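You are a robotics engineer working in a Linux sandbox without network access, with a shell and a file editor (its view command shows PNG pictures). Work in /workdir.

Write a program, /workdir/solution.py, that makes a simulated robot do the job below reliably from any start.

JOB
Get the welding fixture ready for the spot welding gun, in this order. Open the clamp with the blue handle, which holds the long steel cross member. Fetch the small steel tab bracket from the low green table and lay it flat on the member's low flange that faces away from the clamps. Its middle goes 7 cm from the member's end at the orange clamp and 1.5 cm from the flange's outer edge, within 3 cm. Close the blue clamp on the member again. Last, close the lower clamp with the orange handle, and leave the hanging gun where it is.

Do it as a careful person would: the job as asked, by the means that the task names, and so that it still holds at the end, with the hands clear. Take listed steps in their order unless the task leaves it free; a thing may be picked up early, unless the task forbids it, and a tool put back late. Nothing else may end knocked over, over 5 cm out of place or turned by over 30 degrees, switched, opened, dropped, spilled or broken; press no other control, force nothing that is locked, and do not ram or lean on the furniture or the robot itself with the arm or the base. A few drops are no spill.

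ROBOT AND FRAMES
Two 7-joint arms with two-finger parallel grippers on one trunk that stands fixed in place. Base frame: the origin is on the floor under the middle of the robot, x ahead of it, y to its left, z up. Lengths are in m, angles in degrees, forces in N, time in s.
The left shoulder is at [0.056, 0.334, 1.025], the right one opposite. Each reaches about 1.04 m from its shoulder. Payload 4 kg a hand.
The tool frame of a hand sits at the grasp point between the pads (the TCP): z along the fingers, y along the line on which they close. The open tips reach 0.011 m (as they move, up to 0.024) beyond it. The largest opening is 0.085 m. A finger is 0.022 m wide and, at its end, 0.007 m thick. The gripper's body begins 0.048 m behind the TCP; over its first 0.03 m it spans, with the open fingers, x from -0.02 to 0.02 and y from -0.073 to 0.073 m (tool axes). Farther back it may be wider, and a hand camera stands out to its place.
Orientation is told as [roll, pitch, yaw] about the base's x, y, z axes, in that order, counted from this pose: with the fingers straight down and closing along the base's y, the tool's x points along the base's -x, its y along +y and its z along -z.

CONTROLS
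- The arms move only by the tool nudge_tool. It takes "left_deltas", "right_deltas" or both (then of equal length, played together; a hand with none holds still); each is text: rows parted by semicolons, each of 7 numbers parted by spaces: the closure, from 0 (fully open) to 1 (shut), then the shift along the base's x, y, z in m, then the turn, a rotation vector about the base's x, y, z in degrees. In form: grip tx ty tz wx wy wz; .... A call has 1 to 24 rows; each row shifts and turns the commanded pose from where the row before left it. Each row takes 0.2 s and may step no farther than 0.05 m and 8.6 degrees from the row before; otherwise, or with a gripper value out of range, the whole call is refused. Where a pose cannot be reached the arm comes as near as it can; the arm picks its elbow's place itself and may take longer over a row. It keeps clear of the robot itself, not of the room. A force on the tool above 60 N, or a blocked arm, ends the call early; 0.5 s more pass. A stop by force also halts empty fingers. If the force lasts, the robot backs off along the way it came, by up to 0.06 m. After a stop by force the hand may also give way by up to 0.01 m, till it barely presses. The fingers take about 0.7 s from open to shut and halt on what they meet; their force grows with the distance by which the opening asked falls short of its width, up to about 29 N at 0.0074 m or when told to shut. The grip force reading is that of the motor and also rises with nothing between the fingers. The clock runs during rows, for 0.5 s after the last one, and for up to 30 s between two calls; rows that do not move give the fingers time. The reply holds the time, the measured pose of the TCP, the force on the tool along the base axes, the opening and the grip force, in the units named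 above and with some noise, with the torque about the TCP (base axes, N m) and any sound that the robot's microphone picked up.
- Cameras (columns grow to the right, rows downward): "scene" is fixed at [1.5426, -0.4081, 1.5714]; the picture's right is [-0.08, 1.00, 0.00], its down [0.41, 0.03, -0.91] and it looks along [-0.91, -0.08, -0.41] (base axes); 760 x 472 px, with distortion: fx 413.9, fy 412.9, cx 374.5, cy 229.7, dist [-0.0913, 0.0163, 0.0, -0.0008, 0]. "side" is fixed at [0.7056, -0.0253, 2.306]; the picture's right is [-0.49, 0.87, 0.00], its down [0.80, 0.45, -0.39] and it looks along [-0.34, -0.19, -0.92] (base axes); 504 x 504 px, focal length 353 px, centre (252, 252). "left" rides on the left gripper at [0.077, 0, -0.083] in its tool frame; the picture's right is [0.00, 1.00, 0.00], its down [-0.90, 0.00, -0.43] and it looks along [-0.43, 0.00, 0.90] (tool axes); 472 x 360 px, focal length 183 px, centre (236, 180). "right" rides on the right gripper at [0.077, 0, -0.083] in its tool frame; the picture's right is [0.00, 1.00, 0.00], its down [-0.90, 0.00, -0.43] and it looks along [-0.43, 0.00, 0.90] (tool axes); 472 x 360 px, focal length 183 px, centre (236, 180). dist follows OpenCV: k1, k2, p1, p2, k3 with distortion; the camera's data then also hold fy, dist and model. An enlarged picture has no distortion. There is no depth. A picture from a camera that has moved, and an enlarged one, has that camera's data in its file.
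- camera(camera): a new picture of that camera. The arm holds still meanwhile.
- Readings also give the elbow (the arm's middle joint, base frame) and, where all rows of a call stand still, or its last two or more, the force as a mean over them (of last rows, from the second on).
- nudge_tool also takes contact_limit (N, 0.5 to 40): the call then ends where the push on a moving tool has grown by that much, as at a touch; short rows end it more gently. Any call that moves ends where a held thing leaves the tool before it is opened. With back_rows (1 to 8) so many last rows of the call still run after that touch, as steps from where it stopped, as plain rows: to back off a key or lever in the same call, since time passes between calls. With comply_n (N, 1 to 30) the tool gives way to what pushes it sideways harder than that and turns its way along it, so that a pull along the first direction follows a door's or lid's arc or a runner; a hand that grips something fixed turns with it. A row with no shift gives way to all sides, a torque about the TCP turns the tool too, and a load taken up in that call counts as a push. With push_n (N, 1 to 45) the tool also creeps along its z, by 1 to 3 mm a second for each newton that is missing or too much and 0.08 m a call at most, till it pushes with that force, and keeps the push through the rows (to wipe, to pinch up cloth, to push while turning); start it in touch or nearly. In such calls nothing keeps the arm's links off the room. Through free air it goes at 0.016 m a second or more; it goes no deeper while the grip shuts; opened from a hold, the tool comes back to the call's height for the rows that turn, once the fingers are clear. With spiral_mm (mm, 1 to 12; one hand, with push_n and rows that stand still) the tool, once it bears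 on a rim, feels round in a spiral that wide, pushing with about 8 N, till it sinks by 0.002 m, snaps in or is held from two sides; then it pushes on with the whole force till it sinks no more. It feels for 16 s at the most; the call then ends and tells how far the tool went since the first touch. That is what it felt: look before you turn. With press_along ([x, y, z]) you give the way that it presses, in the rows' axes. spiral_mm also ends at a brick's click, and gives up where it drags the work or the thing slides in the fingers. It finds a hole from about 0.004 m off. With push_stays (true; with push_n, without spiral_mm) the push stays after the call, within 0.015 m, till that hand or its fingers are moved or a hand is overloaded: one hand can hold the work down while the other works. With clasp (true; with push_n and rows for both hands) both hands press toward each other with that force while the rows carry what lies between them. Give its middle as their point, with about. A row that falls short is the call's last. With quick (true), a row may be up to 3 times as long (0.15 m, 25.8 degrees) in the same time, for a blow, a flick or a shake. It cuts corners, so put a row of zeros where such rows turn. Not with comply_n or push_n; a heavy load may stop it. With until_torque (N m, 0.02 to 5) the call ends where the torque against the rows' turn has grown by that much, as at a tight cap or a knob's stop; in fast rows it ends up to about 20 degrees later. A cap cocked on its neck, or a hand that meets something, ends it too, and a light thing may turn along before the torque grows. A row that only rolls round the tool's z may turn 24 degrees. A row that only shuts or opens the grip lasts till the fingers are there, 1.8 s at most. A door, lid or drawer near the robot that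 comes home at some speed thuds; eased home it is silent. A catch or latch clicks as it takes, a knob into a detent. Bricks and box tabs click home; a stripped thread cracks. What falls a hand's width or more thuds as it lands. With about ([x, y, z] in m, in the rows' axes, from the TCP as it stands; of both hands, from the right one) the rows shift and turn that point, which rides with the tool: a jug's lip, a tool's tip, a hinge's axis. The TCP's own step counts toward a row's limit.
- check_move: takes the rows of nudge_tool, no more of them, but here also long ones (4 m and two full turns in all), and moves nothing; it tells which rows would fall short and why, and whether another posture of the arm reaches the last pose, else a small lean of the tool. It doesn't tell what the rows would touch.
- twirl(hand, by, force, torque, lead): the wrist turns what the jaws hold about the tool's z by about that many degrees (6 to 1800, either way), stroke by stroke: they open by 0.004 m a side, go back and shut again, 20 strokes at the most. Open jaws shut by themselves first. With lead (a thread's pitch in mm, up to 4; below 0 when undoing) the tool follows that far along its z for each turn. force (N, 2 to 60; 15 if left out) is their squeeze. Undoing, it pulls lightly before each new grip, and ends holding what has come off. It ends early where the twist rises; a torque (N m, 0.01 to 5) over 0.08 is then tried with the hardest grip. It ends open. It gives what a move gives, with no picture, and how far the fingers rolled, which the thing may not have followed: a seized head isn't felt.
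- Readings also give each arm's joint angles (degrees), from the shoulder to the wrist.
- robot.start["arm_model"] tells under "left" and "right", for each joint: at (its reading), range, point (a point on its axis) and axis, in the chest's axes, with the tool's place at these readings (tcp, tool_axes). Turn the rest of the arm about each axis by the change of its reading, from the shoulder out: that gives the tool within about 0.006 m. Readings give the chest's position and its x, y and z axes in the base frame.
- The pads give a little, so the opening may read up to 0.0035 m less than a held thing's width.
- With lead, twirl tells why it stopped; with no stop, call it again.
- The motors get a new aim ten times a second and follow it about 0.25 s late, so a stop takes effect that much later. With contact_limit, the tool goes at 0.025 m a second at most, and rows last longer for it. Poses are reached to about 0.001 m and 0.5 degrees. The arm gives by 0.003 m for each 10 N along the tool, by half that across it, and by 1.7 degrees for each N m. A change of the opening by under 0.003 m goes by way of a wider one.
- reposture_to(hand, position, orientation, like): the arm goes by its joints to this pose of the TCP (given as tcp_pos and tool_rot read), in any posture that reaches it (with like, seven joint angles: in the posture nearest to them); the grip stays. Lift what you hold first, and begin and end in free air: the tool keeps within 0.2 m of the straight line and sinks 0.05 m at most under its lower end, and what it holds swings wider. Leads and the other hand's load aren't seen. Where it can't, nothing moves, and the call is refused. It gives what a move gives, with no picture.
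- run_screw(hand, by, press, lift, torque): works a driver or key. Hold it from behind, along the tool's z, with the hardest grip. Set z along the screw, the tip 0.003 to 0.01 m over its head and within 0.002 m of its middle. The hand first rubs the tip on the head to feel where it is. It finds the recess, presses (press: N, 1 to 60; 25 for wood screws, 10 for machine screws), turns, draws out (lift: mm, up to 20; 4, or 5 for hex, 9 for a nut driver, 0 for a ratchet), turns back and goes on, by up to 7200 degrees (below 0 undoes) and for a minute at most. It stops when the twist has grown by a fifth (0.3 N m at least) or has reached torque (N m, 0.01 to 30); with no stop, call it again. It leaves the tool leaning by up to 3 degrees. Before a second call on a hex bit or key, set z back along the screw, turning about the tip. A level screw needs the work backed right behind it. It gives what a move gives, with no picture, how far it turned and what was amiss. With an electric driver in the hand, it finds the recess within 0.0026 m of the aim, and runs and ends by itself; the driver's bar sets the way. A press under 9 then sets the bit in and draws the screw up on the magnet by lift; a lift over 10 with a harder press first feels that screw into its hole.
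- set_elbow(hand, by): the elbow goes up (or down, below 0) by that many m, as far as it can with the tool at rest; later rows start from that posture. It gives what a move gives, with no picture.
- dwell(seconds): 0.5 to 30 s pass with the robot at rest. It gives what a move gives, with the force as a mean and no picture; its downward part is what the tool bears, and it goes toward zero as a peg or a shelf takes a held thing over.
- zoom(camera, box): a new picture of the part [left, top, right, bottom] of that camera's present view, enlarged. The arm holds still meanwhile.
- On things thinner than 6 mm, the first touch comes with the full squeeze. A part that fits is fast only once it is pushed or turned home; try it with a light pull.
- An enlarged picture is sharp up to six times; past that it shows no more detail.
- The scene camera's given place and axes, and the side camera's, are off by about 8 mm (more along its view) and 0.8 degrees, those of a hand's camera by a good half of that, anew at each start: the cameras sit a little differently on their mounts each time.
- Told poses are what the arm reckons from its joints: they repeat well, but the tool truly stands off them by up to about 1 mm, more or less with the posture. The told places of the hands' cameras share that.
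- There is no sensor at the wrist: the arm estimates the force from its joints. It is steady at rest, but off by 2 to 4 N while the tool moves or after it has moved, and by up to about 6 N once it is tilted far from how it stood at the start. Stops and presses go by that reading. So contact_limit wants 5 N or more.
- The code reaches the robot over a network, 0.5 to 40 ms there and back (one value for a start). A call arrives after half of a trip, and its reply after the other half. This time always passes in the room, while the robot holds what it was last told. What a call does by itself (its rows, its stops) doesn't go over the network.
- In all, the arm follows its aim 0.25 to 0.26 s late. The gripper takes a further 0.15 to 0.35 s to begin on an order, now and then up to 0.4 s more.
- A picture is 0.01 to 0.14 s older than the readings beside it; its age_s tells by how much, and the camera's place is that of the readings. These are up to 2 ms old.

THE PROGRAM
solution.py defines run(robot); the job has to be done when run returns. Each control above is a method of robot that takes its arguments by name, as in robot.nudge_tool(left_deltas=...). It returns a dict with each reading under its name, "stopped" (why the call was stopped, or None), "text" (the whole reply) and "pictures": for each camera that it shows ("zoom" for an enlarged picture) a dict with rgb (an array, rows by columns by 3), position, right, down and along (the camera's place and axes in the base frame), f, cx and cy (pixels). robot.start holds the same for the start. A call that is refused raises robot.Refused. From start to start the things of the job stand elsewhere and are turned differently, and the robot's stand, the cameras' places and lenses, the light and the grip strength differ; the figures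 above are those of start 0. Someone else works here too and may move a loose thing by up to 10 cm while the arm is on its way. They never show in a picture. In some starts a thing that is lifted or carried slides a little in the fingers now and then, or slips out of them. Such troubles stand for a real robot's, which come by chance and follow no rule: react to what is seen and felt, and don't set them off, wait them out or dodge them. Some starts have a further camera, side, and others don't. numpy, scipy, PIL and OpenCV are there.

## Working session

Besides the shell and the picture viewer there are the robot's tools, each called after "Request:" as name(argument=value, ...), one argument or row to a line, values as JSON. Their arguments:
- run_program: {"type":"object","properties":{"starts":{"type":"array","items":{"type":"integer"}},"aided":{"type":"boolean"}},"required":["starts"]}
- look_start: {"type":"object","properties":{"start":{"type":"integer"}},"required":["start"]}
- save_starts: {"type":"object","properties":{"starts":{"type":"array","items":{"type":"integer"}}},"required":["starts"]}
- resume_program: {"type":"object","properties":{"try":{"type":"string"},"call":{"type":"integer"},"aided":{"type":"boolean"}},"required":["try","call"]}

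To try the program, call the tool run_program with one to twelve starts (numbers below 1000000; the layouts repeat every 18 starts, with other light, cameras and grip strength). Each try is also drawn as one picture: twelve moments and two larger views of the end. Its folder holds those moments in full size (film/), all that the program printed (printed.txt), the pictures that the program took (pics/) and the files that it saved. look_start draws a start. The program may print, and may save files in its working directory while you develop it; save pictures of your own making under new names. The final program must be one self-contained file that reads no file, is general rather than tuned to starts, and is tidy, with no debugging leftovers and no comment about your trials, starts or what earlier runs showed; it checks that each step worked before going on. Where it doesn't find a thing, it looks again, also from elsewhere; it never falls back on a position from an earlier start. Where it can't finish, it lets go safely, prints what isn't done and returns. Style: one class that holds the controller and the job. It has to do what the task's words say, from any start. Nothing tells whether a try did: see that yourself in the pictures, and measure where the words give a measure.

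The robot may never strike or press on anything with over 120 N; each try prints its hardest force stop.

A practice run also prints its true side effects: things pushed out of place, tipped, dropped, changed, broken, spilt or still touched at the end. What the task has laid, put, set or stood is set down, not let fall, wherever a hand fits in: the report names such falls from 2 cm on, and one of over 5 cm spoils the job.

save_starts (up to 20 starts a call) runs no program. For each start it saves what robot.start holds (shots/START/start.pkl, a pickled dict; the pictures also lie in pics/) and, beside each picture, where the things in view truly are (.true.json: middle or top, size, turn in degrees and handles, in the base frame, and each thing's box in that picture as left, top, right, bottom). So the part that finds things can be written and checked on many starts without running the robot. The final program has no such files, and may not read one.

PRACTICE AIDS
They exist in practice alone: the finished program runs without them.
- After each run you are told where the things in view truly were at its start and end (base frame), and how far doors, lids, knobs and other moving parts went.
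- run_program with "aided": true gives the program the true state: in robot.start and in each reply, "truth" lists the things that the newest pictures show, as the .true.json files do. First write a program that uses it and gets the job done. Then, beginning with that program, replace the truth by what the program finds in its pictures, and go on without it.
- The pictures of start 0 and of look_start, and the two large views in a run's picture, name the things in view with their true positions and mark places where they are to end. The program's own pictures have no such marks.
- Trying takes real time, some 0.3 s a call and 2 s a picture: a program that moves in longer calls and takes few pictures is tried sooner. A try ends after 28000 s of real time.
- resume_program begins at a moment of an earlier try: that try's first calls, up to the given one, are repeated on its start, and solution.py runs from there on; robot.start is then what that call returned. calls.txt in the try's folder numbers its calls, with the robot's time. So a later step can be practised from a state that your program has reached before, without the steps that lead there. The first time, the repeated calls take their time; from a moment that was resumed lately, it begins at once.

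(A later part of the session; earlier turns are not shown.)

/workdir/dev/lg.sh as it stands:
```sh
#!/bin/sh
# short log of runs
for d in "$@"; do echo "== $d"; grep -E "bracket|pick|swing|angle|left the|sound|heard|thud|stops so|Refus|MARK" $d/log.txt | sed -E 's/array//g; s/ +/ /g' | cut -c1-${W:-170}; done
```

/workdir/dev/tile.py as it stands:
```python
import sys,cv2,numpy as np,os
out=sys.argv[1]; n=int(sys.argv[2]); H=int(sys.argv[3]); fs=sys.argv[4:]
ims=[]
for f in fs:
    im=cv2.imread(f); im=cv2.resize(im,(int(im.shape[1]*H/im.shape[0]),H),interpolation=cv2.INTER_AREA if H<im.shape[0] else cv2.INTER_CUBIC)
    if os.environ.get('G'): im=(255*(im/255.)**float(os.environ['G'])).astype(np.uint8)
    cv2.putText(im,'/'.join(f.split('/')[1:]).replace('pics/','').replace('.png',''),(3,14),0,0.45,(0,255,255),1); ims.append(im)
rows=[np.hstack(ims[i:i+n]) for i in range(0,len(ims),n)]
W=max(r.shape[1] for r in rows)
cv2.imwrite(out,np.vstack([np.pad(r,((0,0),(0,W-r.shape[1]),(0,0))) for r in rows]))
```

Request:
run_program(
  starts=[17,12,13,14,15,16],
  aided=true,
)

```text
start 17: the program ran to its end; ended at 428 s after 165 calls; force stops 1, the hardest at 60 N; side effects: none; picture: runs/016_start17/film.png
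truly, at the start (base frame, m): blue clamp handle middle [0.451, -0.45, 1.278], turned to -0.0 degrees (shut 0.0, open 88.0); steel tab bracket middle [0.66, -0.232, 0.591], turned 90.0 degrees; weld spot on the fixture's member top [0.638, -0.322, 1.068], turned 90.0 degrees; orange clamp handle middle [0.463, -0.107, 0.88], turned to 88.0 degrees (shut 0.0, open 88.0); rack roller middle [0.625, 0.286, 0.757], turned to -1.7 degrees (shut 0.0, open 360.0); rack roller middle [0.625, 0.384, 0.778], turned to -1.8 degrees (shut 0.0, open 360.0); large blue tote middle [0.665, 0.517, 0.918], turned 82.0 degrees; blue clamp arm middle [0.539, -0.45, 1.185], turned to -0.2 degrees (shut -3.0, open 91.0); black crate middle [0.68, 0.456, 1.454], turned 68.0 degrees; rack roller middle [0.625, 0.481, 0.799], turned to -1.8 degrees (shut 0.0, open 360.0)
truly, at the end (base frame, m): blue clamp handle middle [0.451, -0.45, 1.278], turned to -0.0 degrees (shut 0.0, open 88.0); steel tab bracket middle [0.639, -0.322, 1.078], turned 89.0 degrees; weld spot on the fixture's member top [0.638, -0.322, 1.068], turned 90.0 degrees; orange clamp handle middle [0.463, -0.186, 0.954], turned to -0.0 degrees (shut 0.0, open 88.0); rack roller middle [0.625, 0.286, 0.757], turned to -1.7 degrees (shut 0.0, open 360.0); rack roller middle [0.625, 0.384, 0.778], turned to -1.8 degrees (shut 0.0, open 360.0); large blue tote middle [0.665, 0.517, 0.918], turned 82.0 degrees; blue clamp arm middle [0.539, -0.45, 1.185], turned to -0.2 degrees (shut -3.0, open 91.0); black crate middle [0.68, 0.456, 1.454], turned 68.0 degrees; rack roller middle [0.625, 0.481, 0.799], turned to -1.8 degrees (shut 0.0, open 360.0)
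truly, parts that move: blue clamp handle turns from 0 (shut) to 88 (open) degrees: -0 at the start, -0 to 88 on the way, -0 at the end; orange clamp handle turns from 0 (shut) to 88 (open) degrees: 88 at the start, -0 to 88 on the way, -0 at the end; rack roller turns from 0 (shut) to 360 (open) degrees: -1.7 at the start, -1.7 to -1.7 on the way, -1.7 at the end; rack roller turns from 0 (shut) to 360 (open) degrees: -1.8 at the start, -1.8 to -1.8 on the way, -1.8 at the end; blue clamp arm turns from -3 (shut) to 91 (open) degrees: -0.2 at the start, -0.2 to 88 on the way, -0.2 at the end; rack roller turns from 0 (shut) to 360 (open) degrees: -1.8 at the start, -1.8 to -1.8 on the way, -1.8 at the end; orange clamp arm turns from -3 (shut) to 91 (open) degrees: 88 at the start, -0.6 to 88 on the way, -0.6 at the end; moving electrode arm turns from 0 (shut) to 5 (open) degrees: -0 at the start, -0 to -0 on the way, -0 at the end

start 12: the program ran to its end; ended at 202 s after 78 calls; force stops 0; side effects: none; picture: runs/016_start12/film.png
truly, at the start (base frame, m): blue clamp handle middle [0.637, 0.142, 1.278], turned to -0.0 degrees (shut 0.0, open 88.0); steel tab bracket middle [0.661, 0.47, 0.591], turned 135.0 degrees; weld spot on the fixture's member top [0.679, 0.365, 1.068], turned 135.0 degrees; orange clamp handle middle [0.403, 0.393, 0.88], turned to 88.0 degrees (shut 0.0, open 88.0); orange clamp arm middle [0.46, 0.336, 0.936], turned to 88.0 degrees (shut -3.0, open 91.0); steel cross member middle [0.7, 0.262, 1.084], turned 135.0 degrees; blue clamp arm middle [0.699, 0.204, 1.185], turned to -0.2 degrees (shut -3.0, open 91.0)
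truly, at the end (base frame, m): blue clamp handle middle [0.637, 0.142, 1.278], turned to -0.0 degrees (shut 0.0, open 88.0); steel tab bracket middle [0.679, 0.365, 1.078], turned 134.0 degrees; weld spot on the fixture's member top [0.679, 0.365, 1.068], turned 135.0 degrees; orange clamp handle middle [0.459, 0.337, 0.954], turned to -0.0 degrees (shut 0.0, open 88.0); orange clamp arm middle [0.501, 0.295, 0.875], turned to -0.6 degrees (shut -3.0, open 91.0); steel cross member middle [0.7, 0.262, 1.084], turned 135.0 degrees; blue clamp arm middle [0.699, 0.204, 1.185], turned to -0.2 degrees (shut -3.0, open 91.0)
truly, parts that move: blue clamp handle turns from 0 (shut) to 88 (open) degrees: -0 at the start, -0 to 87.4 on the way, -0 at the end; orange clamp handle turns from 0 (shut) to 88 (open) degrees: 88 at the start, -0 to 88 on the way, -0 at the end; orange clamp arm turns from -3 (shut) to 91 (open) degrees: 88 at the start, -0.6 to 88 on the way, -0.6 at the end; blue clamp arm turns from -3 (shut) to 91 (open) degrees: -0.2 at the start, -0.2 to 87 on the way, -0.2 at the end; rack roller turns from 0 (shut) to 360 (open) degrees: -1.7 at the start, -1.7 to -1.7 on the way, -1.7 at the end

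start 13: the program ran to its end; ended at 220 s after 90 calls; force stops 0; side effects: none; picture: runs/016_start13/film.png
truly, at the start (base frame, m): blue clamp handle middle [0.637, 0.142, 1.278], turned to -0.0 degrees (shut 0.0, open 88.0); steel tab bracket middle [0.701, 0.489, 0.591], turned 135.0 degrees; weld spot on the fixture's member top [0.679, 0.365, 1.068], turned 135.0 degrees; orange clamp handle middle [0.403, 0.393, 0.88], turned to 88.0 degrees (shut 0.0, open 88.0); orange clamp arm middle [0.46, 0.336, 0.936], turned to 88.0 degrees (shut -3.0, open 91.0); steel cross member middle [0.7, 0.262, 1.084], turned 135.0 degrees; blue clamp arm middle [0.699, 0.204, 1.185], turned to -0.2 degrees (shut -3.0, open 91.0)
truly, at the end (base frame, m): blue clamp handle middle [0.637, 0.142, 1.278], turned to -0.0 degrees (shut 0.0, open 88.0); steel tab bracket middle [0.675, 0.368, 1.078], turned -43.0 degrees; weld spot on the fixture's member top [0.679, 0.365, 1.068], turned 135.0 degrees; orange clamp handle middle [0.459, 0.337, 0.954], turned to -0.0 degrees (shut 0.0, open 88.0); orange clamp arm middle [0.501, 0.295, 0.875], turned to -0.6 degrees (shut -3.0, open 91.0); steel cross member middle [0.7, 0.262, 1.084], turned 135.0 degrees; blue clamp arm middle [0.699, 0.204, 1.185], turned to -0.2 degrees (shut -3.0, open 91.0)
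truly, parts that move: blue clamp handle turns from 0 (shut) to 88 (open) degrees: -0 at the start, -0 to 86.7 on the way, -0 at the end; orange clamp handle turns from 0 (shut) to 88 (open) degrees: 88 at the start, -0 to 88 on the way, -0 at the end; orange clamp arm turns from -3 (shut) to 91 (open) degrees: 88 at the start, -0.6 to 88 on the way, -0.6 at the end; blue clamp arm turns from -3 (shut) to 91 (open) degrees: -0.2 at the start, -0.2 to 85.8 on the way, -0.2 at the end; rack roller turns from 0 (shut) to 360 (open) degrees: -1.7 at the start, -1.7 to -1.7 on the way, -1.7 at the end; moving electrode arm turns from 0 (shut) to 5 (open) degrees: -0 at the start, -0 to -0 on the way, -0 at the end

start 14: the program ran to its end; ended at 162 s after 63 calls; force stops 0; side effects: none; picture: runs/016_start14/film.png
truly, at the start (base frame, m): blue clamp handle middle [0.451, -0.75, 1.278], turned to -0.0 degrees (shut 0.0, open 88.0); steel tab bracket middle [0.673, -0.539, 0.591], turned 90.0 degrees; weld spot on the fixture's member top [0.638, -0.622, 1.068], turned 90.0 degrees; orange clamp handle middle [0.463, -0.407, 0.88], turned to 88.0 degrees (shut 0.0, open 88.0); rack roller middle [0.625, 0.573, 0.882], turned to 0.0 degrees (shut 0.0, open 360.0); rack roller middle [0.625, 0.67, 0.903], turned to 0.0 degrees (shut 0.0, open 360.0); rack roller middle [0.625, 0.475, 0.861], turned to -2.0 degrees (shut 0.0, open 360.0); blue clamp arm middle [0.539, -0.75, 1.185], turned to -0.2 degrees (shut -3.0, open 91.0); orange clamp arm middle [0.463, -0.488, 0.936], turned to 88.0 degrees (shut -3.0, open 91.0); rack roller middle [0.625, 0.768, 0.924], turned to 0.0 degrees (shut 0.0, open 360.0); steel cross member middle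 [0.58, -0.71, 1.084], turned 90.0 degrees; rack roller middle [0.625, 0.377, 0.841], turned to -1.9 degrees (shut 0.0, open 360.0)
truly, at the end (base frame, m): blue clamp handle middle [0.451, -0.75, 1.278], turned to -0.0 degrees (shut 0.0, open 88.0); steel tab bracket middle [0.637, -0.622, 1.078], turned 88.0 degrees; weld spot on the fixture's member top [0.638, -0.622, 1.068], turned 90.0 degrees; orange clamp handle middle [0.463, -0.486, 0.954], turned to 0.0 degrees (shut 0.0, open 88.0); rack roller middle [0.625, 0.573, 0.882], turned to 0.0 degrees (shut 0.0, open 360.0); rack roller middle [0.625, 0.67, 0.903], turned to 0.0 degrees (shut 0.0, open 360.0); rack roller middle [0.625, 0.475, 0.861], turned to -2.0 degrees (shut 0.0, open 360.0); blue clamp arm middle [0.539, -0.75, 1.185], turned to -0.2 degrees (shut -3.0, open 91.0); orange clamp arm middle [0.463, -0.545, 0.875], turned to -0.6 degrees (shut -3.0, open 91.0); rack roller middle [0.625, 0.768, 0.924], turned to 0.0 degrees (shut 0.0, open 360.0); steel cross member middle [0.58, -0.71, 1.084], turned 90.0 degrees; rack roller middle [0.625, 0.377, 0.841], turned to -1.9 degrees (shut 0.0, open 360.0)
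truly, parts that move: blue clamp handle turns from 0 (shut) to 88 (open) degrees: -0 at the start, -0 to 87.3 on the way, -0 at the end; orange clamp handle turns from 0 (shut) to 88 (open) degrees: 88 at the start, -0 to 88 on the way, 0 at the end; rack roller turns from 0 (shut) to 360 (open) degrees: 0 at the start, 0 to 0 on the way, 0 at the end; rack roller turns from 0 (shut) to 360 (open) degrees: 0 at the start, 0 to 0 on the way, 0 at the end; rack roller turns from 0 (shut) to 360 (open) degrees: -2 at the start, -2 to -2 on the way, -2 at the end; blue clamp arm turns from -3 (shut) to 91 (open) degrees: -0.2 at the start, -0.2 to 87 on the way, -0.2 at the end; orange clamp arm turns from -3 (shut) to 91 (open) degrees: 88 at the start, -0.6 to 88 on the way, -0.6 at the end; rack roller turns from 0 (shut) to 360 (open) degrees: 0 at the start, 0 to 0 on the way, 0 at the end

start 15: the program ran to its end; ended at 170 s after 67 calls; force stops 0; side effects: none; picture: runs/016_start15/film.png
truly, at the start (base frame, m): blue clamp handle middle [0.451, -0.75, 1.278], turned to -0.0 degrees (shut 0.0, open 88.0); steel tab bracket middle [0.808, -0.539, 0.591], turned 90.0 degrees; weld spot on the fixture's member top [0.638, -0.622, 1.068], turned 90.0 degrees; orange clamp handle middle [0.463, -0.407, 0.88], turned to 88.0 degrees (shut 0.0, open 88.0); rack roller middle [0.625, 0.573, 0.882], turned to 0.0 degrees (shut 0.0, open 360.0); rack roller middle [0.625, 0.67, 0.903], turned to 0.0 degrees (shut 0.0, open 360.0); rack roller middle [0.625, 0.475, 0.861], turned to -2.0 degrees (shut 0.0, open 360.0); blue clamp arm middle [0.539, -0.75, 1.185], turned to -0.2 degrees (shut -3.0, open 91.0); orange clamp arm middle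 [0.463, -0.488, 0.936], turned to 88.0 degrees (shut -3.0, open 91.0); rack roller middle [0.625, 0.768, 0.924], turned to 0.0 degrees (shut 0.0, open 360.0); steel cross member middle [0.58, -0.71, 1.084], turned 90.0 degrees; rack roller middle [0.625, 0.377, 0.841], turned to -1.9 degrees (shut 0.0, open 360.0)
truly, at the end (base frame, m): blue clamp handle middle [0.451, -0.75, 1.278], turned to -0.0 degrees (shut 0.0, open 88.0); steel tab bracket middle [0.641, -0.621, 1.078], turned 91.0 degrees; weld spot on the fixture's member top [0.638, -0.622, 1.068], turned 90.0 degrees; orange clamp handle middle [0.463, -0.486, 0.954], turned to 0.0 degrees (shut 0.0, open 88.0); rack roller middle [0.625, 0.573, 0.882], turned to 0.0 degrees (shut 0.0, open 360.0); rack roller middle [0.625, 0.67, 0.903], turned to 0.0 degrees (shut 0.0, open 360.0); rack roller middle [0.625, 0.475, 0.861], turned to -2.0 degrees (shut 0.0, open 360.0); blue clamp arm middle [0.539, -0.75, 1.185], turned to -0.2 degrees (shut -3.0, open 91.0); orange clamp arm middle [0.463, -0.545, 0.875], turned to -0.6 degrees (shut -3.0, open 91.0); rack roller middle [0.625, 0.768, 0.924], turned to 0.0 degrees (shut 0.0, open 360.0); steel cross member middle [0.58, -0.71, 1.084], turned 90.0 degrees; rack roller middle [0.625, 0.377, 0.841], turned to -1.9 degrees (shut 0.0, open 360.0)
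truly, parts that move: blue clamp handle turns from 0 (shut) to 88 (open) degrees: -0 at the start, -0 to 88 on the way, -0 at the end; orange clamp handle turns from 0 (shut) to 88 (open) degrees: 88 at the start, -0 to 88 on the way, 0 at the end; rack roller turns from 0 (shut) to 360 (open) degrees: 0 at the start, 0 to 0 on the way, 0 at the end; rack roller turns from 0 (shut) to 360 (open) degrees: 0 at the start, 0 to 0 on the way, 0 at the end; rack roller turns from 0 (shut) to 360 (open) degrees: -2 at the start, -2 to -2 on the way, -2 at the end; blue clamp arm turns from -3 (shut) to 91 (open) degrees: -0.2 at the start, -0.2 to 88 on the way, -0.2 at the end; orange clamp arm turns from -3 (shut) to 91 (open) degrees: 88 at the start, -0.6 to 88 on the way, -0.6 at the end; rack roller turns from 0 (shut) to 360 (open) degrees: 0 at the start, 0 to 0 on the way, 0 at the end

start 16: the program ran to its end; ended at 189 s after 78 calls; force stops 0; side effects: none; picture: runs/016_start16/film.png
truly, at the start (base frame, m): blue clamp handle middle [0.451, -0.75, 1.278], turned to -0.0 degrees (shut 0.0, open 88.0); steel tab bracket middle [0.705, -0.551, 0.591], turned 90.0 degrees; weld spot on the fixture's member top [0.638, -0.622, 1.068], turned 90.0 degrees; orange clamp handle middle [0.463, -0.407, 0.88], turned to 88.0 degrees (shut 0.0, open 88.0); rack roller middle [0.625, 0.573, 0.882], turned to 0.0 degrees (shut 0.0, open 360.0); rack roller middle [0.625, 0.67, 0.903], turned to 0.0 degrees (shut 0.0, open 360.0); rack roller middle [0.625, 0.475, 0.861], turned to -2.0 degrees (shut 0.0, open 360.0); blue clamp arm middle [0.539, -0.75, 1.185], turned to -0.2 degrees (shut -3.0, open 91.0); orange clamp arm middle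 [0.463, -0.488, 0.936], turned to 88.0 degrees (shut -3.0, open 91.0); rack roller middle [0.625, 0.768, 0.924], turned to 0.0 degrees (shut 0.0, open 360.0); steel cross member middle [0.58, -0.71, 1.084], turned 90.0 degrees; rack roller middle [0.625, 0.377, 0.841], turned to -1.9 degrees (shut 0.0, open 360.0)
truly, at the end (base frame, m): blue clamp handle middle [0.451, -0.75, 1.278], turned to -0.0 degrees (shut 0.0, open 88.0); steel tab bracket middle [0.64, -0.621, 1.078], turned 88.0 degrees; weld spot on the fixture's member top [0.638, -0.622, 1.068], turned 90.0 degrees; orange clamp handle middle [0.463, -0.486, 0.954], turned to -0.0 degrees (shut 0.0, open 88.0); rack roller middle [0.625, 0.573, 0.882], turned to 0.0 degrees (shut 0.0, open 360.0); rack roller middle [0.625, 0.67, 0.903], turned to 0.0 degrees (shut 0.0, open 360.0); rack roller middle [0.625, 0.475, 0.861], turned to -2.0 degrees (shut 0.0, open 360.0); blue clamp arm middle [0.539, -0.75, 1.185], turned to -0.2 degrees (shut -3.0, open 91.0); orange clamp arm middle [0.463, -0.545, 0.875], turned to -0.6 degrees (shut -3.0, open 91.0); rack roller middle [0.625, 0.768, 0.924], turned to 0.0 degrees (shut 0.0, open 360.0); steel cross member middle [0.58, -0.71, 1.084], turned 90.0 degrees; rack roller middle [0.625, 0.377, 0.841], turned to -1.9 degrees (shut 0.0, open 360.0)
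truly, parts that move: blue clamp handle turns from 0 (shut) to 88 (open) degrees: -0 at the start, -0 to 88 on the way, -0 at the end; orange clamp handle turns from 0 (shut) to 88 (open) degrees: 88 at the start, -0 to 88 on the way, -0 at the end; rack roller turns from 0 (shut) to 360 (open) degrees: 0 at the start, 0 to 0 on the way, 0 at the end; rack roller turns from 0 (shut) to 360 (open) degrees: 0 at the start, 0 to 0 on the way, 0 at the end; rack roller turns from 0 (shut) to 360 (open) degrees: -2 at the start, -2 to -2 on the way, -2 at the end; blue clamp arm turns from -3 (shut) to 91 (open) degrees: -0.2 at the start, -0.2 to 87.9 on the way, -0.2 at the end; orange clamp arm turns from -3 (shut) to 91 (open) degrees: 88 at the start, -0.6 to 88 on the way, -0.6 at the end; rack roller turns from 0 (shut) to 360 (open) degrees: 0 at the start, 0 to 0 on the way, 0 at the end
```

```bash
cd /workdir/runs && W=150 sh ../dev/lg.sh 016_start17 016_start13; grep -c MARK 016_*/log.txt; cat 016_*/printed.txt
```

```text
== 016_start17
11 swing blue 88.0 (-90, 75, 88, 180)
21 angle blue right 87.5 0.66 TRUE 87.8
25 bracket (([0.211, 0.219, 0.591]), 89.2, 0.1) [0.18, 0.19, 0.22, 0.24, 0.25, 0.3, 0.39, 0.64] ERR [ 2.2 0.4 -0.2] 90.0 0 AT [0.209 0.219 0.591]
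25 pick (False, -15, 0, 20, 0) 0 [0.19 0.13 1.07]
28 bracket (([0.211, 0.218, 0.591]), 89.5, 0.2) near 0.61 ERR [ 1.6 -1. -0.3] 90.0 0 AT [0.209 0.219 0.591]
33 rep 91.4 1.0 [ -4. -5. -5. 41. 22. -39. 68.] stopped (right hand): the held thing left the tool; the commanded pose is now the measured one
33 MARK travel failed True
34 bracket (([0.19 , 0.24 , 0.591]), 91.5, 0.0) [0.25, 0.25, 0.25, 0.28, 0.31, 0.36, 0.39, 0.48] ERR [ 2.6 0.3 -0.2] 93.0 0 AT [0.187 0.24 0.591]
34 pick (False, -15, 0, 25, -20) 0 [0.19 0.13 1.07]
38 bracket (([0.188, 0.238, 0.591]), 92.9, 0.2) near 0.61 ERR [ 1. -1.2 -0.4] 93.0 0 AT [0.187 0.24 0.591]
44 bracket (([0.19 , 0.237, 0.591]), 89.4, 0.1) [0.09, 0.13, 0.17, 0.2, 0.27, 0.3, 0.31, 0.68] ERR [ 0.8 -0.7 -0.2] 90.0 0 AT [0.189 0.238 0.591]
44 pick (False, -15, 0, 25, -20) 0 [0.19 0.13 1.07]
47 bracket (([0.19 , 0.236, 0.591]), 89.4, 0.2) near 0.63 ERR [ 1.4 -1.8 -0.3] 90.0 0 AT [0.189 0.238 0.591]
54 bracket (([0.203, 0.183, 0.591]), 88.6, 0.1) [0.08, 0.11, 0.16, 0.18, 0.24, 0.26, 0.28, 0.65] ERR [ 0.1 0. -0.2] 89.0 0 AT [0.203 0.183 0.591]
54 pick (False, -15, 0, 25, -20) 0 [0.19 0.13 1.07]
57 bracket (([0.204, 0.182, 0.591]), 88.8, 0.2) near 0.62 ERR [ 0.7 -1.1 -0.3] 89.0 0 AT [0.203 0.183 0.591]
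64 bracket (([0.204, 0.182, 0.591]), 89.9, 0.1) [0.09, 0.11, 0.16, 0.19, 0.24, 0.25, 0.27, 0.65] ERR [ 0.3 -0.3 -0.2] 91.0 0 AT [0.203 0.183 0.591]
64 pick (False, -15, 180, 25, -20) 0 [0.19 0.13 1.07]
68 bracket (([0.203, 0.184, 0.591]), 91.0, 0.4) near 0.64 ERR [-0.1 1. -0.3] 91.0 0 AT [0.203 0.183 0.591]
76 bracket (([0.204, 0.181, 0.591]), 91.3, 0.1) [0.09, 0.1, 0.18, 0.18, 0.24, 0.26, 0.26, 0.65] ERR [-0.2 -0.7 -0.2] 92.0 0 AT [0.204 0.182 0.591]
76 pick (True, 14, 180, 0, 0) 0 [0.29 0.24 0.58]
80 bracket (([0.204, 0.181, 0.591]), 91.3, 0.0) near 0.67 ERR [-0.4 -0.9 -0.3] 92.0 0 AT [0.204 0.182 0.591]
91 bracket (([0.29 , 0.233, 0.591]), 118.2, 0.1) near 0.67 ERR [ 0.9 -1.4 -0.3] 118.0 0 AT [0.289 0.234 0.591]
91 pick (False, -15, 0, 15, 0) 0 [0.19 0.13 1.07]
96 bracket (([0.291, 0.234, 0.591]), 118.0, 0.2) near 0.62 ERR [ 2.4 -0.8 -0.5] 118.0 0 AT [0.289 0.234 0.591]
102 bracket (([0.276, 0.189, 1.083]), 98.7, 7.0) in hand 0.78 [0.0004, -0.0019, 0.0, -1.3298, 2.0517, 0.5041] ERR [ 2.1 0.9 -0.4] 98.0 5 AT [0.274 0.1
104 bracket (([0.19 , 0.13 , 1.108]), 90.0, 0.3) in hand 0.65 [0.0001, 0.0005, -0.0001, -0.1613, 0.4561, 0.1819] ERR [ 1.3 1.6 -0.8] 89.0 2 AT [0.189 
109 bracket (([0.19 , 0.129, 1.079]), 87.9, 0.1) near 0.59 ERR [1.1 0.2 0.6] 89.0 0 AT [0.189 0.129 1.078]
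110 swing blue 43.75 (90, 75, 75, 180)
112 MARK travel failed True
113 MARK travel failed True
114 angle blue right 87.5 0.72 TRUE 87.8
115 swing blue 43.75 (90, 75, 75, 180)
117 MARK travel failed True
119 MARK travel failed True
120 angle blue right 88.5 0.7 TRUE 87.8
121 swing blue 44.0 (90, 75, 75, 180)
123 MARK travel failed True
124 MARK travel failed True
125 angle blue right 88.5 0.71 TRUE 87.8
126 swing blue 44.0 (90, 75, 75, 180)
128 MARK travel failed True
129 MARK travel failed True
130 angle blue right 88.5 0.72 TRUE 87.8
131 swing blue 0.0 (-105, 88, 88, 0)
145 nudge 369.1 [0.0208 0.0003 1.3365] F [ 2.8 -1. 3.7] w 0.0708 0.2 gap [0.063] ['stops so far: 1, the hardest at 60 N', 'stopped in row 3 (right han
146 angle blue right -1.0 0.84 TRUE -0.0
147 nudge 370.8 [0.0181 0.0024 1.3367] F [-2.7 4.3 3.6] w 0.0617 4.2 gap [0.062] ['stops so far: 1, the hardest at 60 N']
147 swing orange 0.0 (-30, 20, -60, 0)
151 nudge 385.6 [0.0134 0.3856 0.8803] F [ 0.4 -0.1 0.7] w 0.0605 0.0 gap [0.069] ['stops so far: 1, the hardest at 60 N']
152 nudge 387.7 [0.0111 0.3856 0.8795] F [-2.7 0.2 0.7] w 0.0235 37.9 gap [0.069] ['stops so far: 1, the hardest at 60 N']
153 nudge 389.6 [0.0119 0.3836 0.8963] F [-0.5 2.5 -5.5] w 0.0235 37.5 gap [0.075] ['stops so far: 1, the hardest at 60 N']
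154 nudge 393.3 [0.0165 0.2871 0.9897] F [ 10.3 7.3 -16.9] w 0.024 37.6 gap [0.048] ['stops so far: 1, the hardest at 60 N']
155 nudge 396.3 [0.0168 0.2735 0.9907] F [ 4.3 3.3 -6.4] w 0.024 37.4 gap [0.031] ['stops so far: 1, the hardest at 60 N', "stopped in row 12 (right h
156 nudge 398.7 [0.0168 0.2735 0.9907] F [ 2.6 2. -0.5] w 0.0605 0.0 gap [0.031] ['stops so far: 1, the hardest at 60 N']
157 nudge 400.0 [0.0272 0.2927 1.0631] F [0.8 0.3 1.6] w 0.0605 0.1 gap [0.068] ['stops so far: 1, the hardest at 60 N']
158 angle orange right -0.5 0.86 TRUE -0.0
162 angle blue right 0.0 0.9 TRUE -0.0
162 angle orange right -0.5 0.88 TRUE -0.0
== 016_start13
10 swing blue 88.0 (-90, 48, 48, 0)
19 angle blue left 87.0 0.78 TRUE 86.7
23 bracket (([0.29 , 0.201, 0.591]), 135.1, 0.1) [0.11, 0.12, 0.14, 0.16, 0.16, 0.22, 0.24, 0.68] ERR [-2.2 -0.1 1.5] 135.0 0 AT [0.292 0.2 0.589]
23 pick (False, -15, 0, 10, 0) 0 [0.19 0.13 1.07]
26 bracket (([0.291, 0.202, 0.59 ]), 134.3, 0.4) near 0.58 ERR [-2.3 1. 0.9] 135.0 0 AT [0.292 0.2 0.589]
33 bracket (([0.247, 0.178, 0.591]), 175.0, 0.0) [0.25, 0.25, 0.25, 0.32, 0.33, 0.37, 0.56, 0.56] ERR [-2.5 1.3 1.6] 176.0 0 AT [0.248 0.176 0.589]
33 pick (False, 20, 180, 0, 0) 0 [0.19 0.13 1.07]
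37 bracket (([0.245, 0.178, 0.591]), 175.4, 0.2) near 0.61 ERR [-3.4 0.3 1.8] 176.0 0 AT [0.248 0.176 0.589]
43 bracket (([0.291, 0.204, 1.078]), -87.7, 2.7) in hand 0.72 [0.0002, 0.0004, -0.0019, 1.4388, 2.1846, -0.6286] ERR [-0.9 -1. 0.2] -87.0 0 AT [0.292 
45 bracket (([0.191, 0.13 , 1.111]), -46.2, 3.7) in hand 0.61 [-0.0001, 0.0016, 0.002, 3.8748, 0.6585, -0.6562] ERR [ 0.7 -0.7 1.6] -45.0 3 AT [0.191 
50 bracket (([0.189, 0.132, 1.078]), -42.9, 0.2) near 0.51 ERR [0.4 0.7 2.1] -43.0 0 AT [0.189 0.131 1.076]
51 swing blue 0.0 (-90, 48, 35, 0)
63 angle blue left 5.0 0.86 TRUE 6.7
64 swing blue 0.0 (-90, 48, 48, 0)
74 angle blue left -1.0 0.83 TRUE -0.0
75 swing orange 0.0 (0, 45, -60, 0)
85 angle orange left -0.5 0.88 TRUE -0.0
87 angle blue left -0.5 0.88 TRUE -0.0
87 angle orange left -1.0 0.91 TRUE -0.0
016_start12/log.txt:0
016_start13/log.txt:0
016_start14/log.txt:0
016_start15/log.txt:0
016_start16/log.txt:0
016_start17/log.txt:9
```

```bash
cd /workdir/runs && sed -E 's/array//g; s/ +/ /g' 016_start17/log.txt | awk '($1>=25 && $1<=43) || ($1>=68 && $1<=74) || ($1>=110 && $1<=113) || ($1>=131 && $1<=146)' | grep -v bracket | cut -c1-260; echo;  sed -E 's/array//g; s/ +/ /g' 016_start13/log.txt | awk '($1>=26 && $1<=32) || ($1>=55 && $1<=62)' | grep -v bracket | cut -c1-220; ls 016_start17/pics/*.png | xargs -n1 basename | tr '\n' ' '
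```

```text
25 plan 20 gap 0.014 slack 0.35 [ 28. 65. 1. 78. 39. 39. -58.]
25 pick (False, -15, 0, 20, 0) 0 [0.19 0.13 1.07]
26 nudge 76.4 [0.2505 0.2184 0.8313] F [-0.4 1.7 0.7] w 0.0223 0.1 gap [0.023] []
27 HOP right [[17.6, 57.0, -3.3, 58.8, 27.6, 66.4, 59.5], [28.3, 65.4, 1.0, 78.3, 39.4, 39.0, -57.7], [28.9, 65.6, 1.9, 78.0, 38.1, 38.9, -56.9]]
27 rep 82.9 1.0 [ 1. 0. 1. -0. -1. -0. 1.] None
29 nudge 84.3 [0.197 0.2712 0.6372] F [1.6 1.8 0.9] w 0.0223 0.1 gap [0.035] []
30 nudge 86.8 [0.2049 0.2626 0.6119] F [0.4 0.7 0.6] w 0.0223 0.0 gap [0.025] []
31 nudge 88.8 [0.2049 0.2627 0.6119] F [0.6 0.8 0.2] w 0.0024 32.4 gap [0.023] []
32 nudge 90.3 [0.1922 0.2795 0.6573] F [ 1.8 1.7 -0.2] w 0.0 27.3 gap [0.044] []
32 plan 251 gap 0.045 slack 0.35 [ 32. 71. 7. 37. 16. 76. -124.]
33 HOP right [[28.3, 66.2, 2.2, 78.0, 37.6, 37.6, -55.6], [32.2, 71.4, 7.3, 36.7, 15.8, 76.3, -123.5], [28.2, 66.3, 2.2, 77.9, 37.6, 37.6, -55.6]]
33 rep 91.4 1.0 [ -4. -5. -5. 41. 22. -39. 68.] stopped (right hand): the held thing left the tool; the commanded pose is now the measured one
33 MARK travel failed True
34 plan 34 gap 0.021 slack 0.28 [ 32. 73. -2. 59. 34. 62. -67.]
34 pick (False, -15, 0, 25, -20) 0 [0.19 0.13 1.07]
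35 nudge 102.5 [0.192 0.2791 0.6566] F [2.7 1.2 0.2] w 0.0221 0.0 gap [0.044] []
36 HOP right [[28.2, 66.3, 2.2, 77.9, 37.6, 37.6, -55.6], [30.4, 70.2, -0.4, 65.1, 34.4, 54.6, -62.9], [31.0, 70.1, 1.0, 65.3, 32.8, 53.9, -62.1]]
36 rep 104.2 1.0 [ 1. -0. 1. 0. -2. -1. 1.] None
37 HOP right [[31.0, 70.1, 1.0, 65.3, 32.8, 53.9, -62.1], [31.5, 73.4, -2.1, 59.1, 33.6, 62.0, -67.4], [32.3, 73.3, -0.4, 59.1, 31.9, 61.6, -66.4]]
37 rep 105.3 1.0 [ 1. -0. 2. -0. -2. -0. 1.] None
39 nudge 106.6 [0.1809 0.3003 0.6358] F [0.5 1.2 1.2] w 0.0221 0.1 gap [0.048] []
40 nudge 109.1 [0.1831 0.292 0.619 ] F [0. 0.8 2.4] w 0.0221 0.5 gap [0.047] ["stopped in row 10 (right hand): the force on the tool changed by as much as was asked; the commanded pose now lies on the row's line, as far along as the tool got"]
41 nudge 110.4 [0.183 0.2923 0.6189] F [0.1 0.6 2.5] w 0.0221 1.0 gap [0.047] []
42 nudge 111.7 [0.1756 0.3145 0.6621] F [0.9 0.1 1.3] w 0.0221 0.1 gap [0.041] []
42 plan 257 gap 0.045 slack 0.35 [ 31. 71. 5. 37. 18. 77. -124.]
43 HOP right [[32.6, 72.1, 0.4, 62.3, 32.0, 58.7, -66.2], [31.5, 71.4, 4.8, 36.7, 18.1, 76.5, -124.3], [32.1, 71.1, 7.2, 37.3, 15.7, 75.7, -123.4]]
43 rep 115.8 1.0 [ 1. -0. 2. 1. -2. -1. 1.] None
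69 nudge 193.5 [0.1982 0.2458 0.6362] F [2.5 0.1 0.3] w 0.0221 0.1 gap [0.032] []
70 nudge 196.1 [0.2012 0.2369 0.6198] F [-0.1 -1.2 2.7] w 0.0221 0.7 gap [0.019] ["stopped in row 10 (right hand): the force on the tool changed by as much as was asked; the commanded pose now lies on the row's line, as far along as the tool got"]
71 nudge 197.4 [0.2005 0.2369 0.6198] F [ 0.5 -1.3 4.4] w 0.0221 0.7 gap [0.02] []
72 nudge 198.5 [0.1925 0.2603 0.6621] F [1.6 1.1 0.2] w 0.0221 0.0 gap [0.024] []
72 plan 263 gap 0.045 slack 0.34 [ 26. 73. -17. 36. 39. 80. -131.]
73 HOP right [[23.4, 71.9, -8.4, 64.2, 42.7, 59.6, 110.6], [22.1, 69.2, -10.0, 61.0, 40.5, 61.2, 88.1], [22.6, 68.9, -8.7, 61.5, 39.3, 60.4, 88.8]]
73 rep 201.9 1.0 [ 1. -0. 1. 0. -1. -1. 1.] None
74 HOP right [[22.6, 68.9, -8.7, 61.5, 39.3, 60.4, 88.8], [26.4, 72.0, -16.9, 35.9, 38.8, 79.0, -129.2], [26.3, 72.4, -17.7, 35.4, 39.6, 79.6, -129.0]]
74 rep 213.5 1.0 [-0. 0. -1. -0. 1. 1. 0.] None
110 nudge 288.3 [0.1834 0.1613 1.159 ] F [-1.1 0.4 -0.2] w 0.06 0.2 gap [0.073] []
110 plan 30 gap 0.045 slack 0.06 [ 67. -74. 82. 89. -17. 97. -11.]
110 swing blue 43.75 (90, 75, 75, 180)
111 HOP right [[5.1, 27.3, 4.1, 51.5, -3.7, 87.6, -3.5], [40.7, -35.6, 51.3, 65.2, -12.2, 92.2, -1.6], [40.5, -35.3, 51.7, 65.1, -12.7, 92.5, -1.0]]
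111 rep 295.8 1.0 [-0. 0. 0. -0. -1. 0. 1.] None
112 HOP right [[40.5, -35.3, 51.7, 65.1, -12.7, 92.5, -1.0], [66.8, -73.6, 81.9, 88.7, -16.7, 96.8, -10.5], [66.2, -62.1, 97.6, 88.8, -26.2, 103.0, 4.1]]
112 rep 298.5 1.0 [-1. 11. 16. 0. -9. 6. 15.] None
112 MARK travel failed True
113 HOP right [[66.2, -62.1, 97.6, 88.8, -26.2, 103.0, 4.1], [63.8, -69.5, 90.5, 89.3, -21.6, 100.9, -3.6], [63.8, -64.7, 97.0, 89.4, -25.3, 103.6, 2.4]]
113 rep 299.7 1.0 [ 0. 5. 7. 0. -4. 3. 6.] None
113 MARK travel failed True
131 nudge 323.8 [-0.1795 -0.0837 1.1949] F [-3.5 -3.4 -1.4] w 0.06 0.2 gap [0.133] []
131 plan 1 gap 0.04 slack 0.08 [ 94. 12. 56. 110. -131. -110. -34.]
131 swing blue 0.0 (-105, 88, 88, 0)
132 HOP right [[63.8, -66.0, 92.7, 88.2, -23.1, 101.9, 1.2], [58.6, -64.2, 94.8, 88.2, -25.5, 99.9, 5.4], [58.6, -65.1, 93.5, 88.1, -24.7, 99.4, 4.1]]
132 rep 330.2 1.0 [-0. -1. -1. -0. 1. -0. -1.] None
133 HOP right [[58.6, -65.1, 93.5, 88.1, -24.7, 99.4, 4.1], [75.3, -17.7, 80.5, 90.0, -80.8, -18.0, -11.0], [74.1, -16.1, 81.6, 89.9, -81.7, -15.8, -11.7]]
133 rep 336.7 0.9 [-1. 2. 1. -0. -1. 2. -1.] None
134 HOP right [[74.1, -16.1, 81.6, 89.9, -81.7, -15.8, -11.7], [77.1, -12.5, 79.1, 90.2, -87.0, -31.0, -12.7], [75.1, -10.6, 79.7, 90.3, -88.1, -28.3, -13.3]]
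134 rep 338.0 1.0 [-2. 2. 1. 0. -1. 3. -1.] None
135 HOP right [[75.1, -10.6, 79.7, 90.3, -88.1, -28.3, -13.3], [97.3, 5.8, 64.8, 68.5, -120.1, -36.9, 4.7], [93.4, 5.3, 59.6, 68.5, -118.1, -37.7, 3.7]]
135 rep 340.4 1.0 [-4. -1. -5. 0. 2. -1. -1.] None
136 HOP right [[93.4, 5.3, 59.6, 68.5, -118.1, -37.7, 3.7], [99.2, 10.3, 55.0, 105.9, -135.5, -110.4, -33.5], [96.9, 9.5, 51.6, 106.0, -135.2, -111.0, -34.6]]
136 rep 344.8 1.0 [-2. -1. -3. 0. 0. -1. -1.] None
137 HOP right [[96.9, 9.5, 51.6, 106.0, -135.2, -111.0, -34.6], [94.0, 12.2, 56.5, 110.0, -130.6, -110.1, -34.4], [92.3, 11.5, 54.0, 109.9, -130.4, -110.8, -35.0]]
137 rep 345.9 1.0 [-2. -1. -2. -0. 0. -1. -1.] None
138 nudge 349.4 [-0.1479 -0.0005 1.1942] F [1.5 0. 3.1] w 0.06 0.0 gap [0.042] []
139 nudge 351.3 [-0.1482 -0.0004 1.1954] F [ 0.3 -1.1 7.3] w 0.0264 37.7 gap [0.042] []
140 nudge 353.4 [-0.1459 -0.0004 1.2166] F [-1.5 0.4 -0.2] w 0.0259 38.3 gap [0.041] []
141 nudge 358.7 [-0.0243 0.0001 1.3368] F [-2.4 -1.4 7.8] w 0.0259 38.0 gap [0.069] []
142 nudge 364.1 [ 0.0007 -0.0009 1.3373] F [-29.7 0.4 0.1] w 0.0281 37.7 gap [0.063] []
143 nudge 366.0 [ 0.0007 -0.0014 1.3361] F [-32.8 -5.6 -3.3] w 0.03 37.7 gap [0.06] []
144 nudge 368.2 [ 0.0159 -0.0076 1.334 ] F [-34.2 -5.7 -3.1] w 0.0636 11.0 gap [0.056] []
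145 nudge 369.1 [0.0208 0.0003 1.3365] F [ 2.8 -1. 3.7] w 0.0708 0.2 gap [0.063] ['stops so far: 1, the hardest at 60 N', 'stopped in row 3 (right hand): the force on the tool passed its limit at 60 N (the readings are from after the stop); the commanded pose 
146 angle blue right -1.0 0.84 TRUE -0.0

27 nudge 70.1 [0.2768 0.2455 0.6389] F [ 0.6 0.2 -2.1] w 0.0218 0.1 gap [0.06] []
28 nudge 72.6 [0.2845 0.2402 0.6106] F [-0.8 -0.1 -1.2] w 0.0218 0.0 gap [0.055] []
29 nudge 74.3 [0.2847 0.2402 0.6117] F [-0.9 -0.5 -1.5] w 0.0 18.7 gap [0.058] []
30 nudge 76.2 [0.2847 0.2402 0.6117] F [-0.2 -0.6 -1.3] w 0.0221 0.0 gap [0.056] []
31 nudge 77.3 [0.2698 0.2506 0.6685] F [ 0.4 -0.2 -2.8] w 0.0221 0.0 gap [0.051] []
31 plan 423 gap 0.045 slack 0.35 [-46. 53. -33. 107. 31. 10. -77.]
32 HOP left [[-37.4, 66.2, -33.8, 89.1, 71.8, 27.4, -83.7], [-45.6, 52.9, -33.5, 106.5, 30.8, 9.9, -76.7], [-45.4, 52.7, -33.0, 106.5, 28.2, 9.7, -74.2]]
32 rep 80.8 1.0 [ 0. -0. 0. -0. -3. -0. 2.] None
55 HOP left [[58.2, 18.0, -26.2, 109.0, 93.1, 98.2, -47.4], [54.3, 20.5, -27.8, 113.1, 95.3, 94.5, -42.9], [56.1, 20.2, -25.5, 113.0, 94.9, 93.6, -42.9]]
55 rep 137.3 1.0 [ 2. -0. 2. -0. -0. -1. -0.] None
56 nudge 140.8 [-0.1475 0.0002 1.1974] F [ 1.5 -2.1 -2.7] w 0.0598 0.1 gap [0.081] []
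57 nudge 142.9 [-0.1478 0.0004 1.197 ] F [ 1. -1.6 -2.2] w 0.0272 23.8 gap [0.081] []
58 nudge 145.1 [-0.1447 0.0008 1.2194] F [ -1.8 -1.1 -11.5] w 0.0272 24.1 gap [0.093] []
59 nudge 150.4 [-0.0227 0.0022 1.3362] F [-6.8 -0.6 -5.5] w 0.0272 23.7 gap [0.131] []
60 nudge 154.9 [-0.0067 0.0012 1.3363] F [-21.4 -14.2 -10.4] w 0.0309 23.2 gap [0.131] []
61 nudge 156.6 [ 0.003 -0.0033 1.3378] F [ -8.4 -10.6 -8.4] w 0.0629 4.9 gap [0.131] []
62 nudge 157.9 [0.0208 0.0567 1.3867] F [ 1.7 -0.9 -2.4] w 0.0605 0.0 gap [0.128] []
000_left.png 000_right.png 000_scene.png 000_side.png 001_zoom.png 002_zoom.png 006_right.png 011_zoom.png 013_zoom.png 028_zoom.png 034_zoom.png 039_zoom.png 046_right.png 051_zoom.png 059_zoom.png 063_zoom.png 072_zoom.png 076_zoom.png 084_zoom.png 090_zoom.png 100_zoom.png 105_zoom.png 117_zoom.png 123_zoom.png 130_zoom.png 132_zoom.png 138_zoom.png 144_zoom.png 150_zoom.png 155_zoom.png 161_zoom.png 179_zoom.png 192_zoom.png 197_zoom.png 
```

```bash
cd /workdir && R=runs/016_start17/pics; G=0.7 python3 dev/tile.py /tmp/a.png 3 380 $R/034_zoom.png $R/039_zoom.png $R/046_right.png $R/051_zoom.png $R/072_zoom.png $R/076_zoom.png
```

```text
(no output)
```

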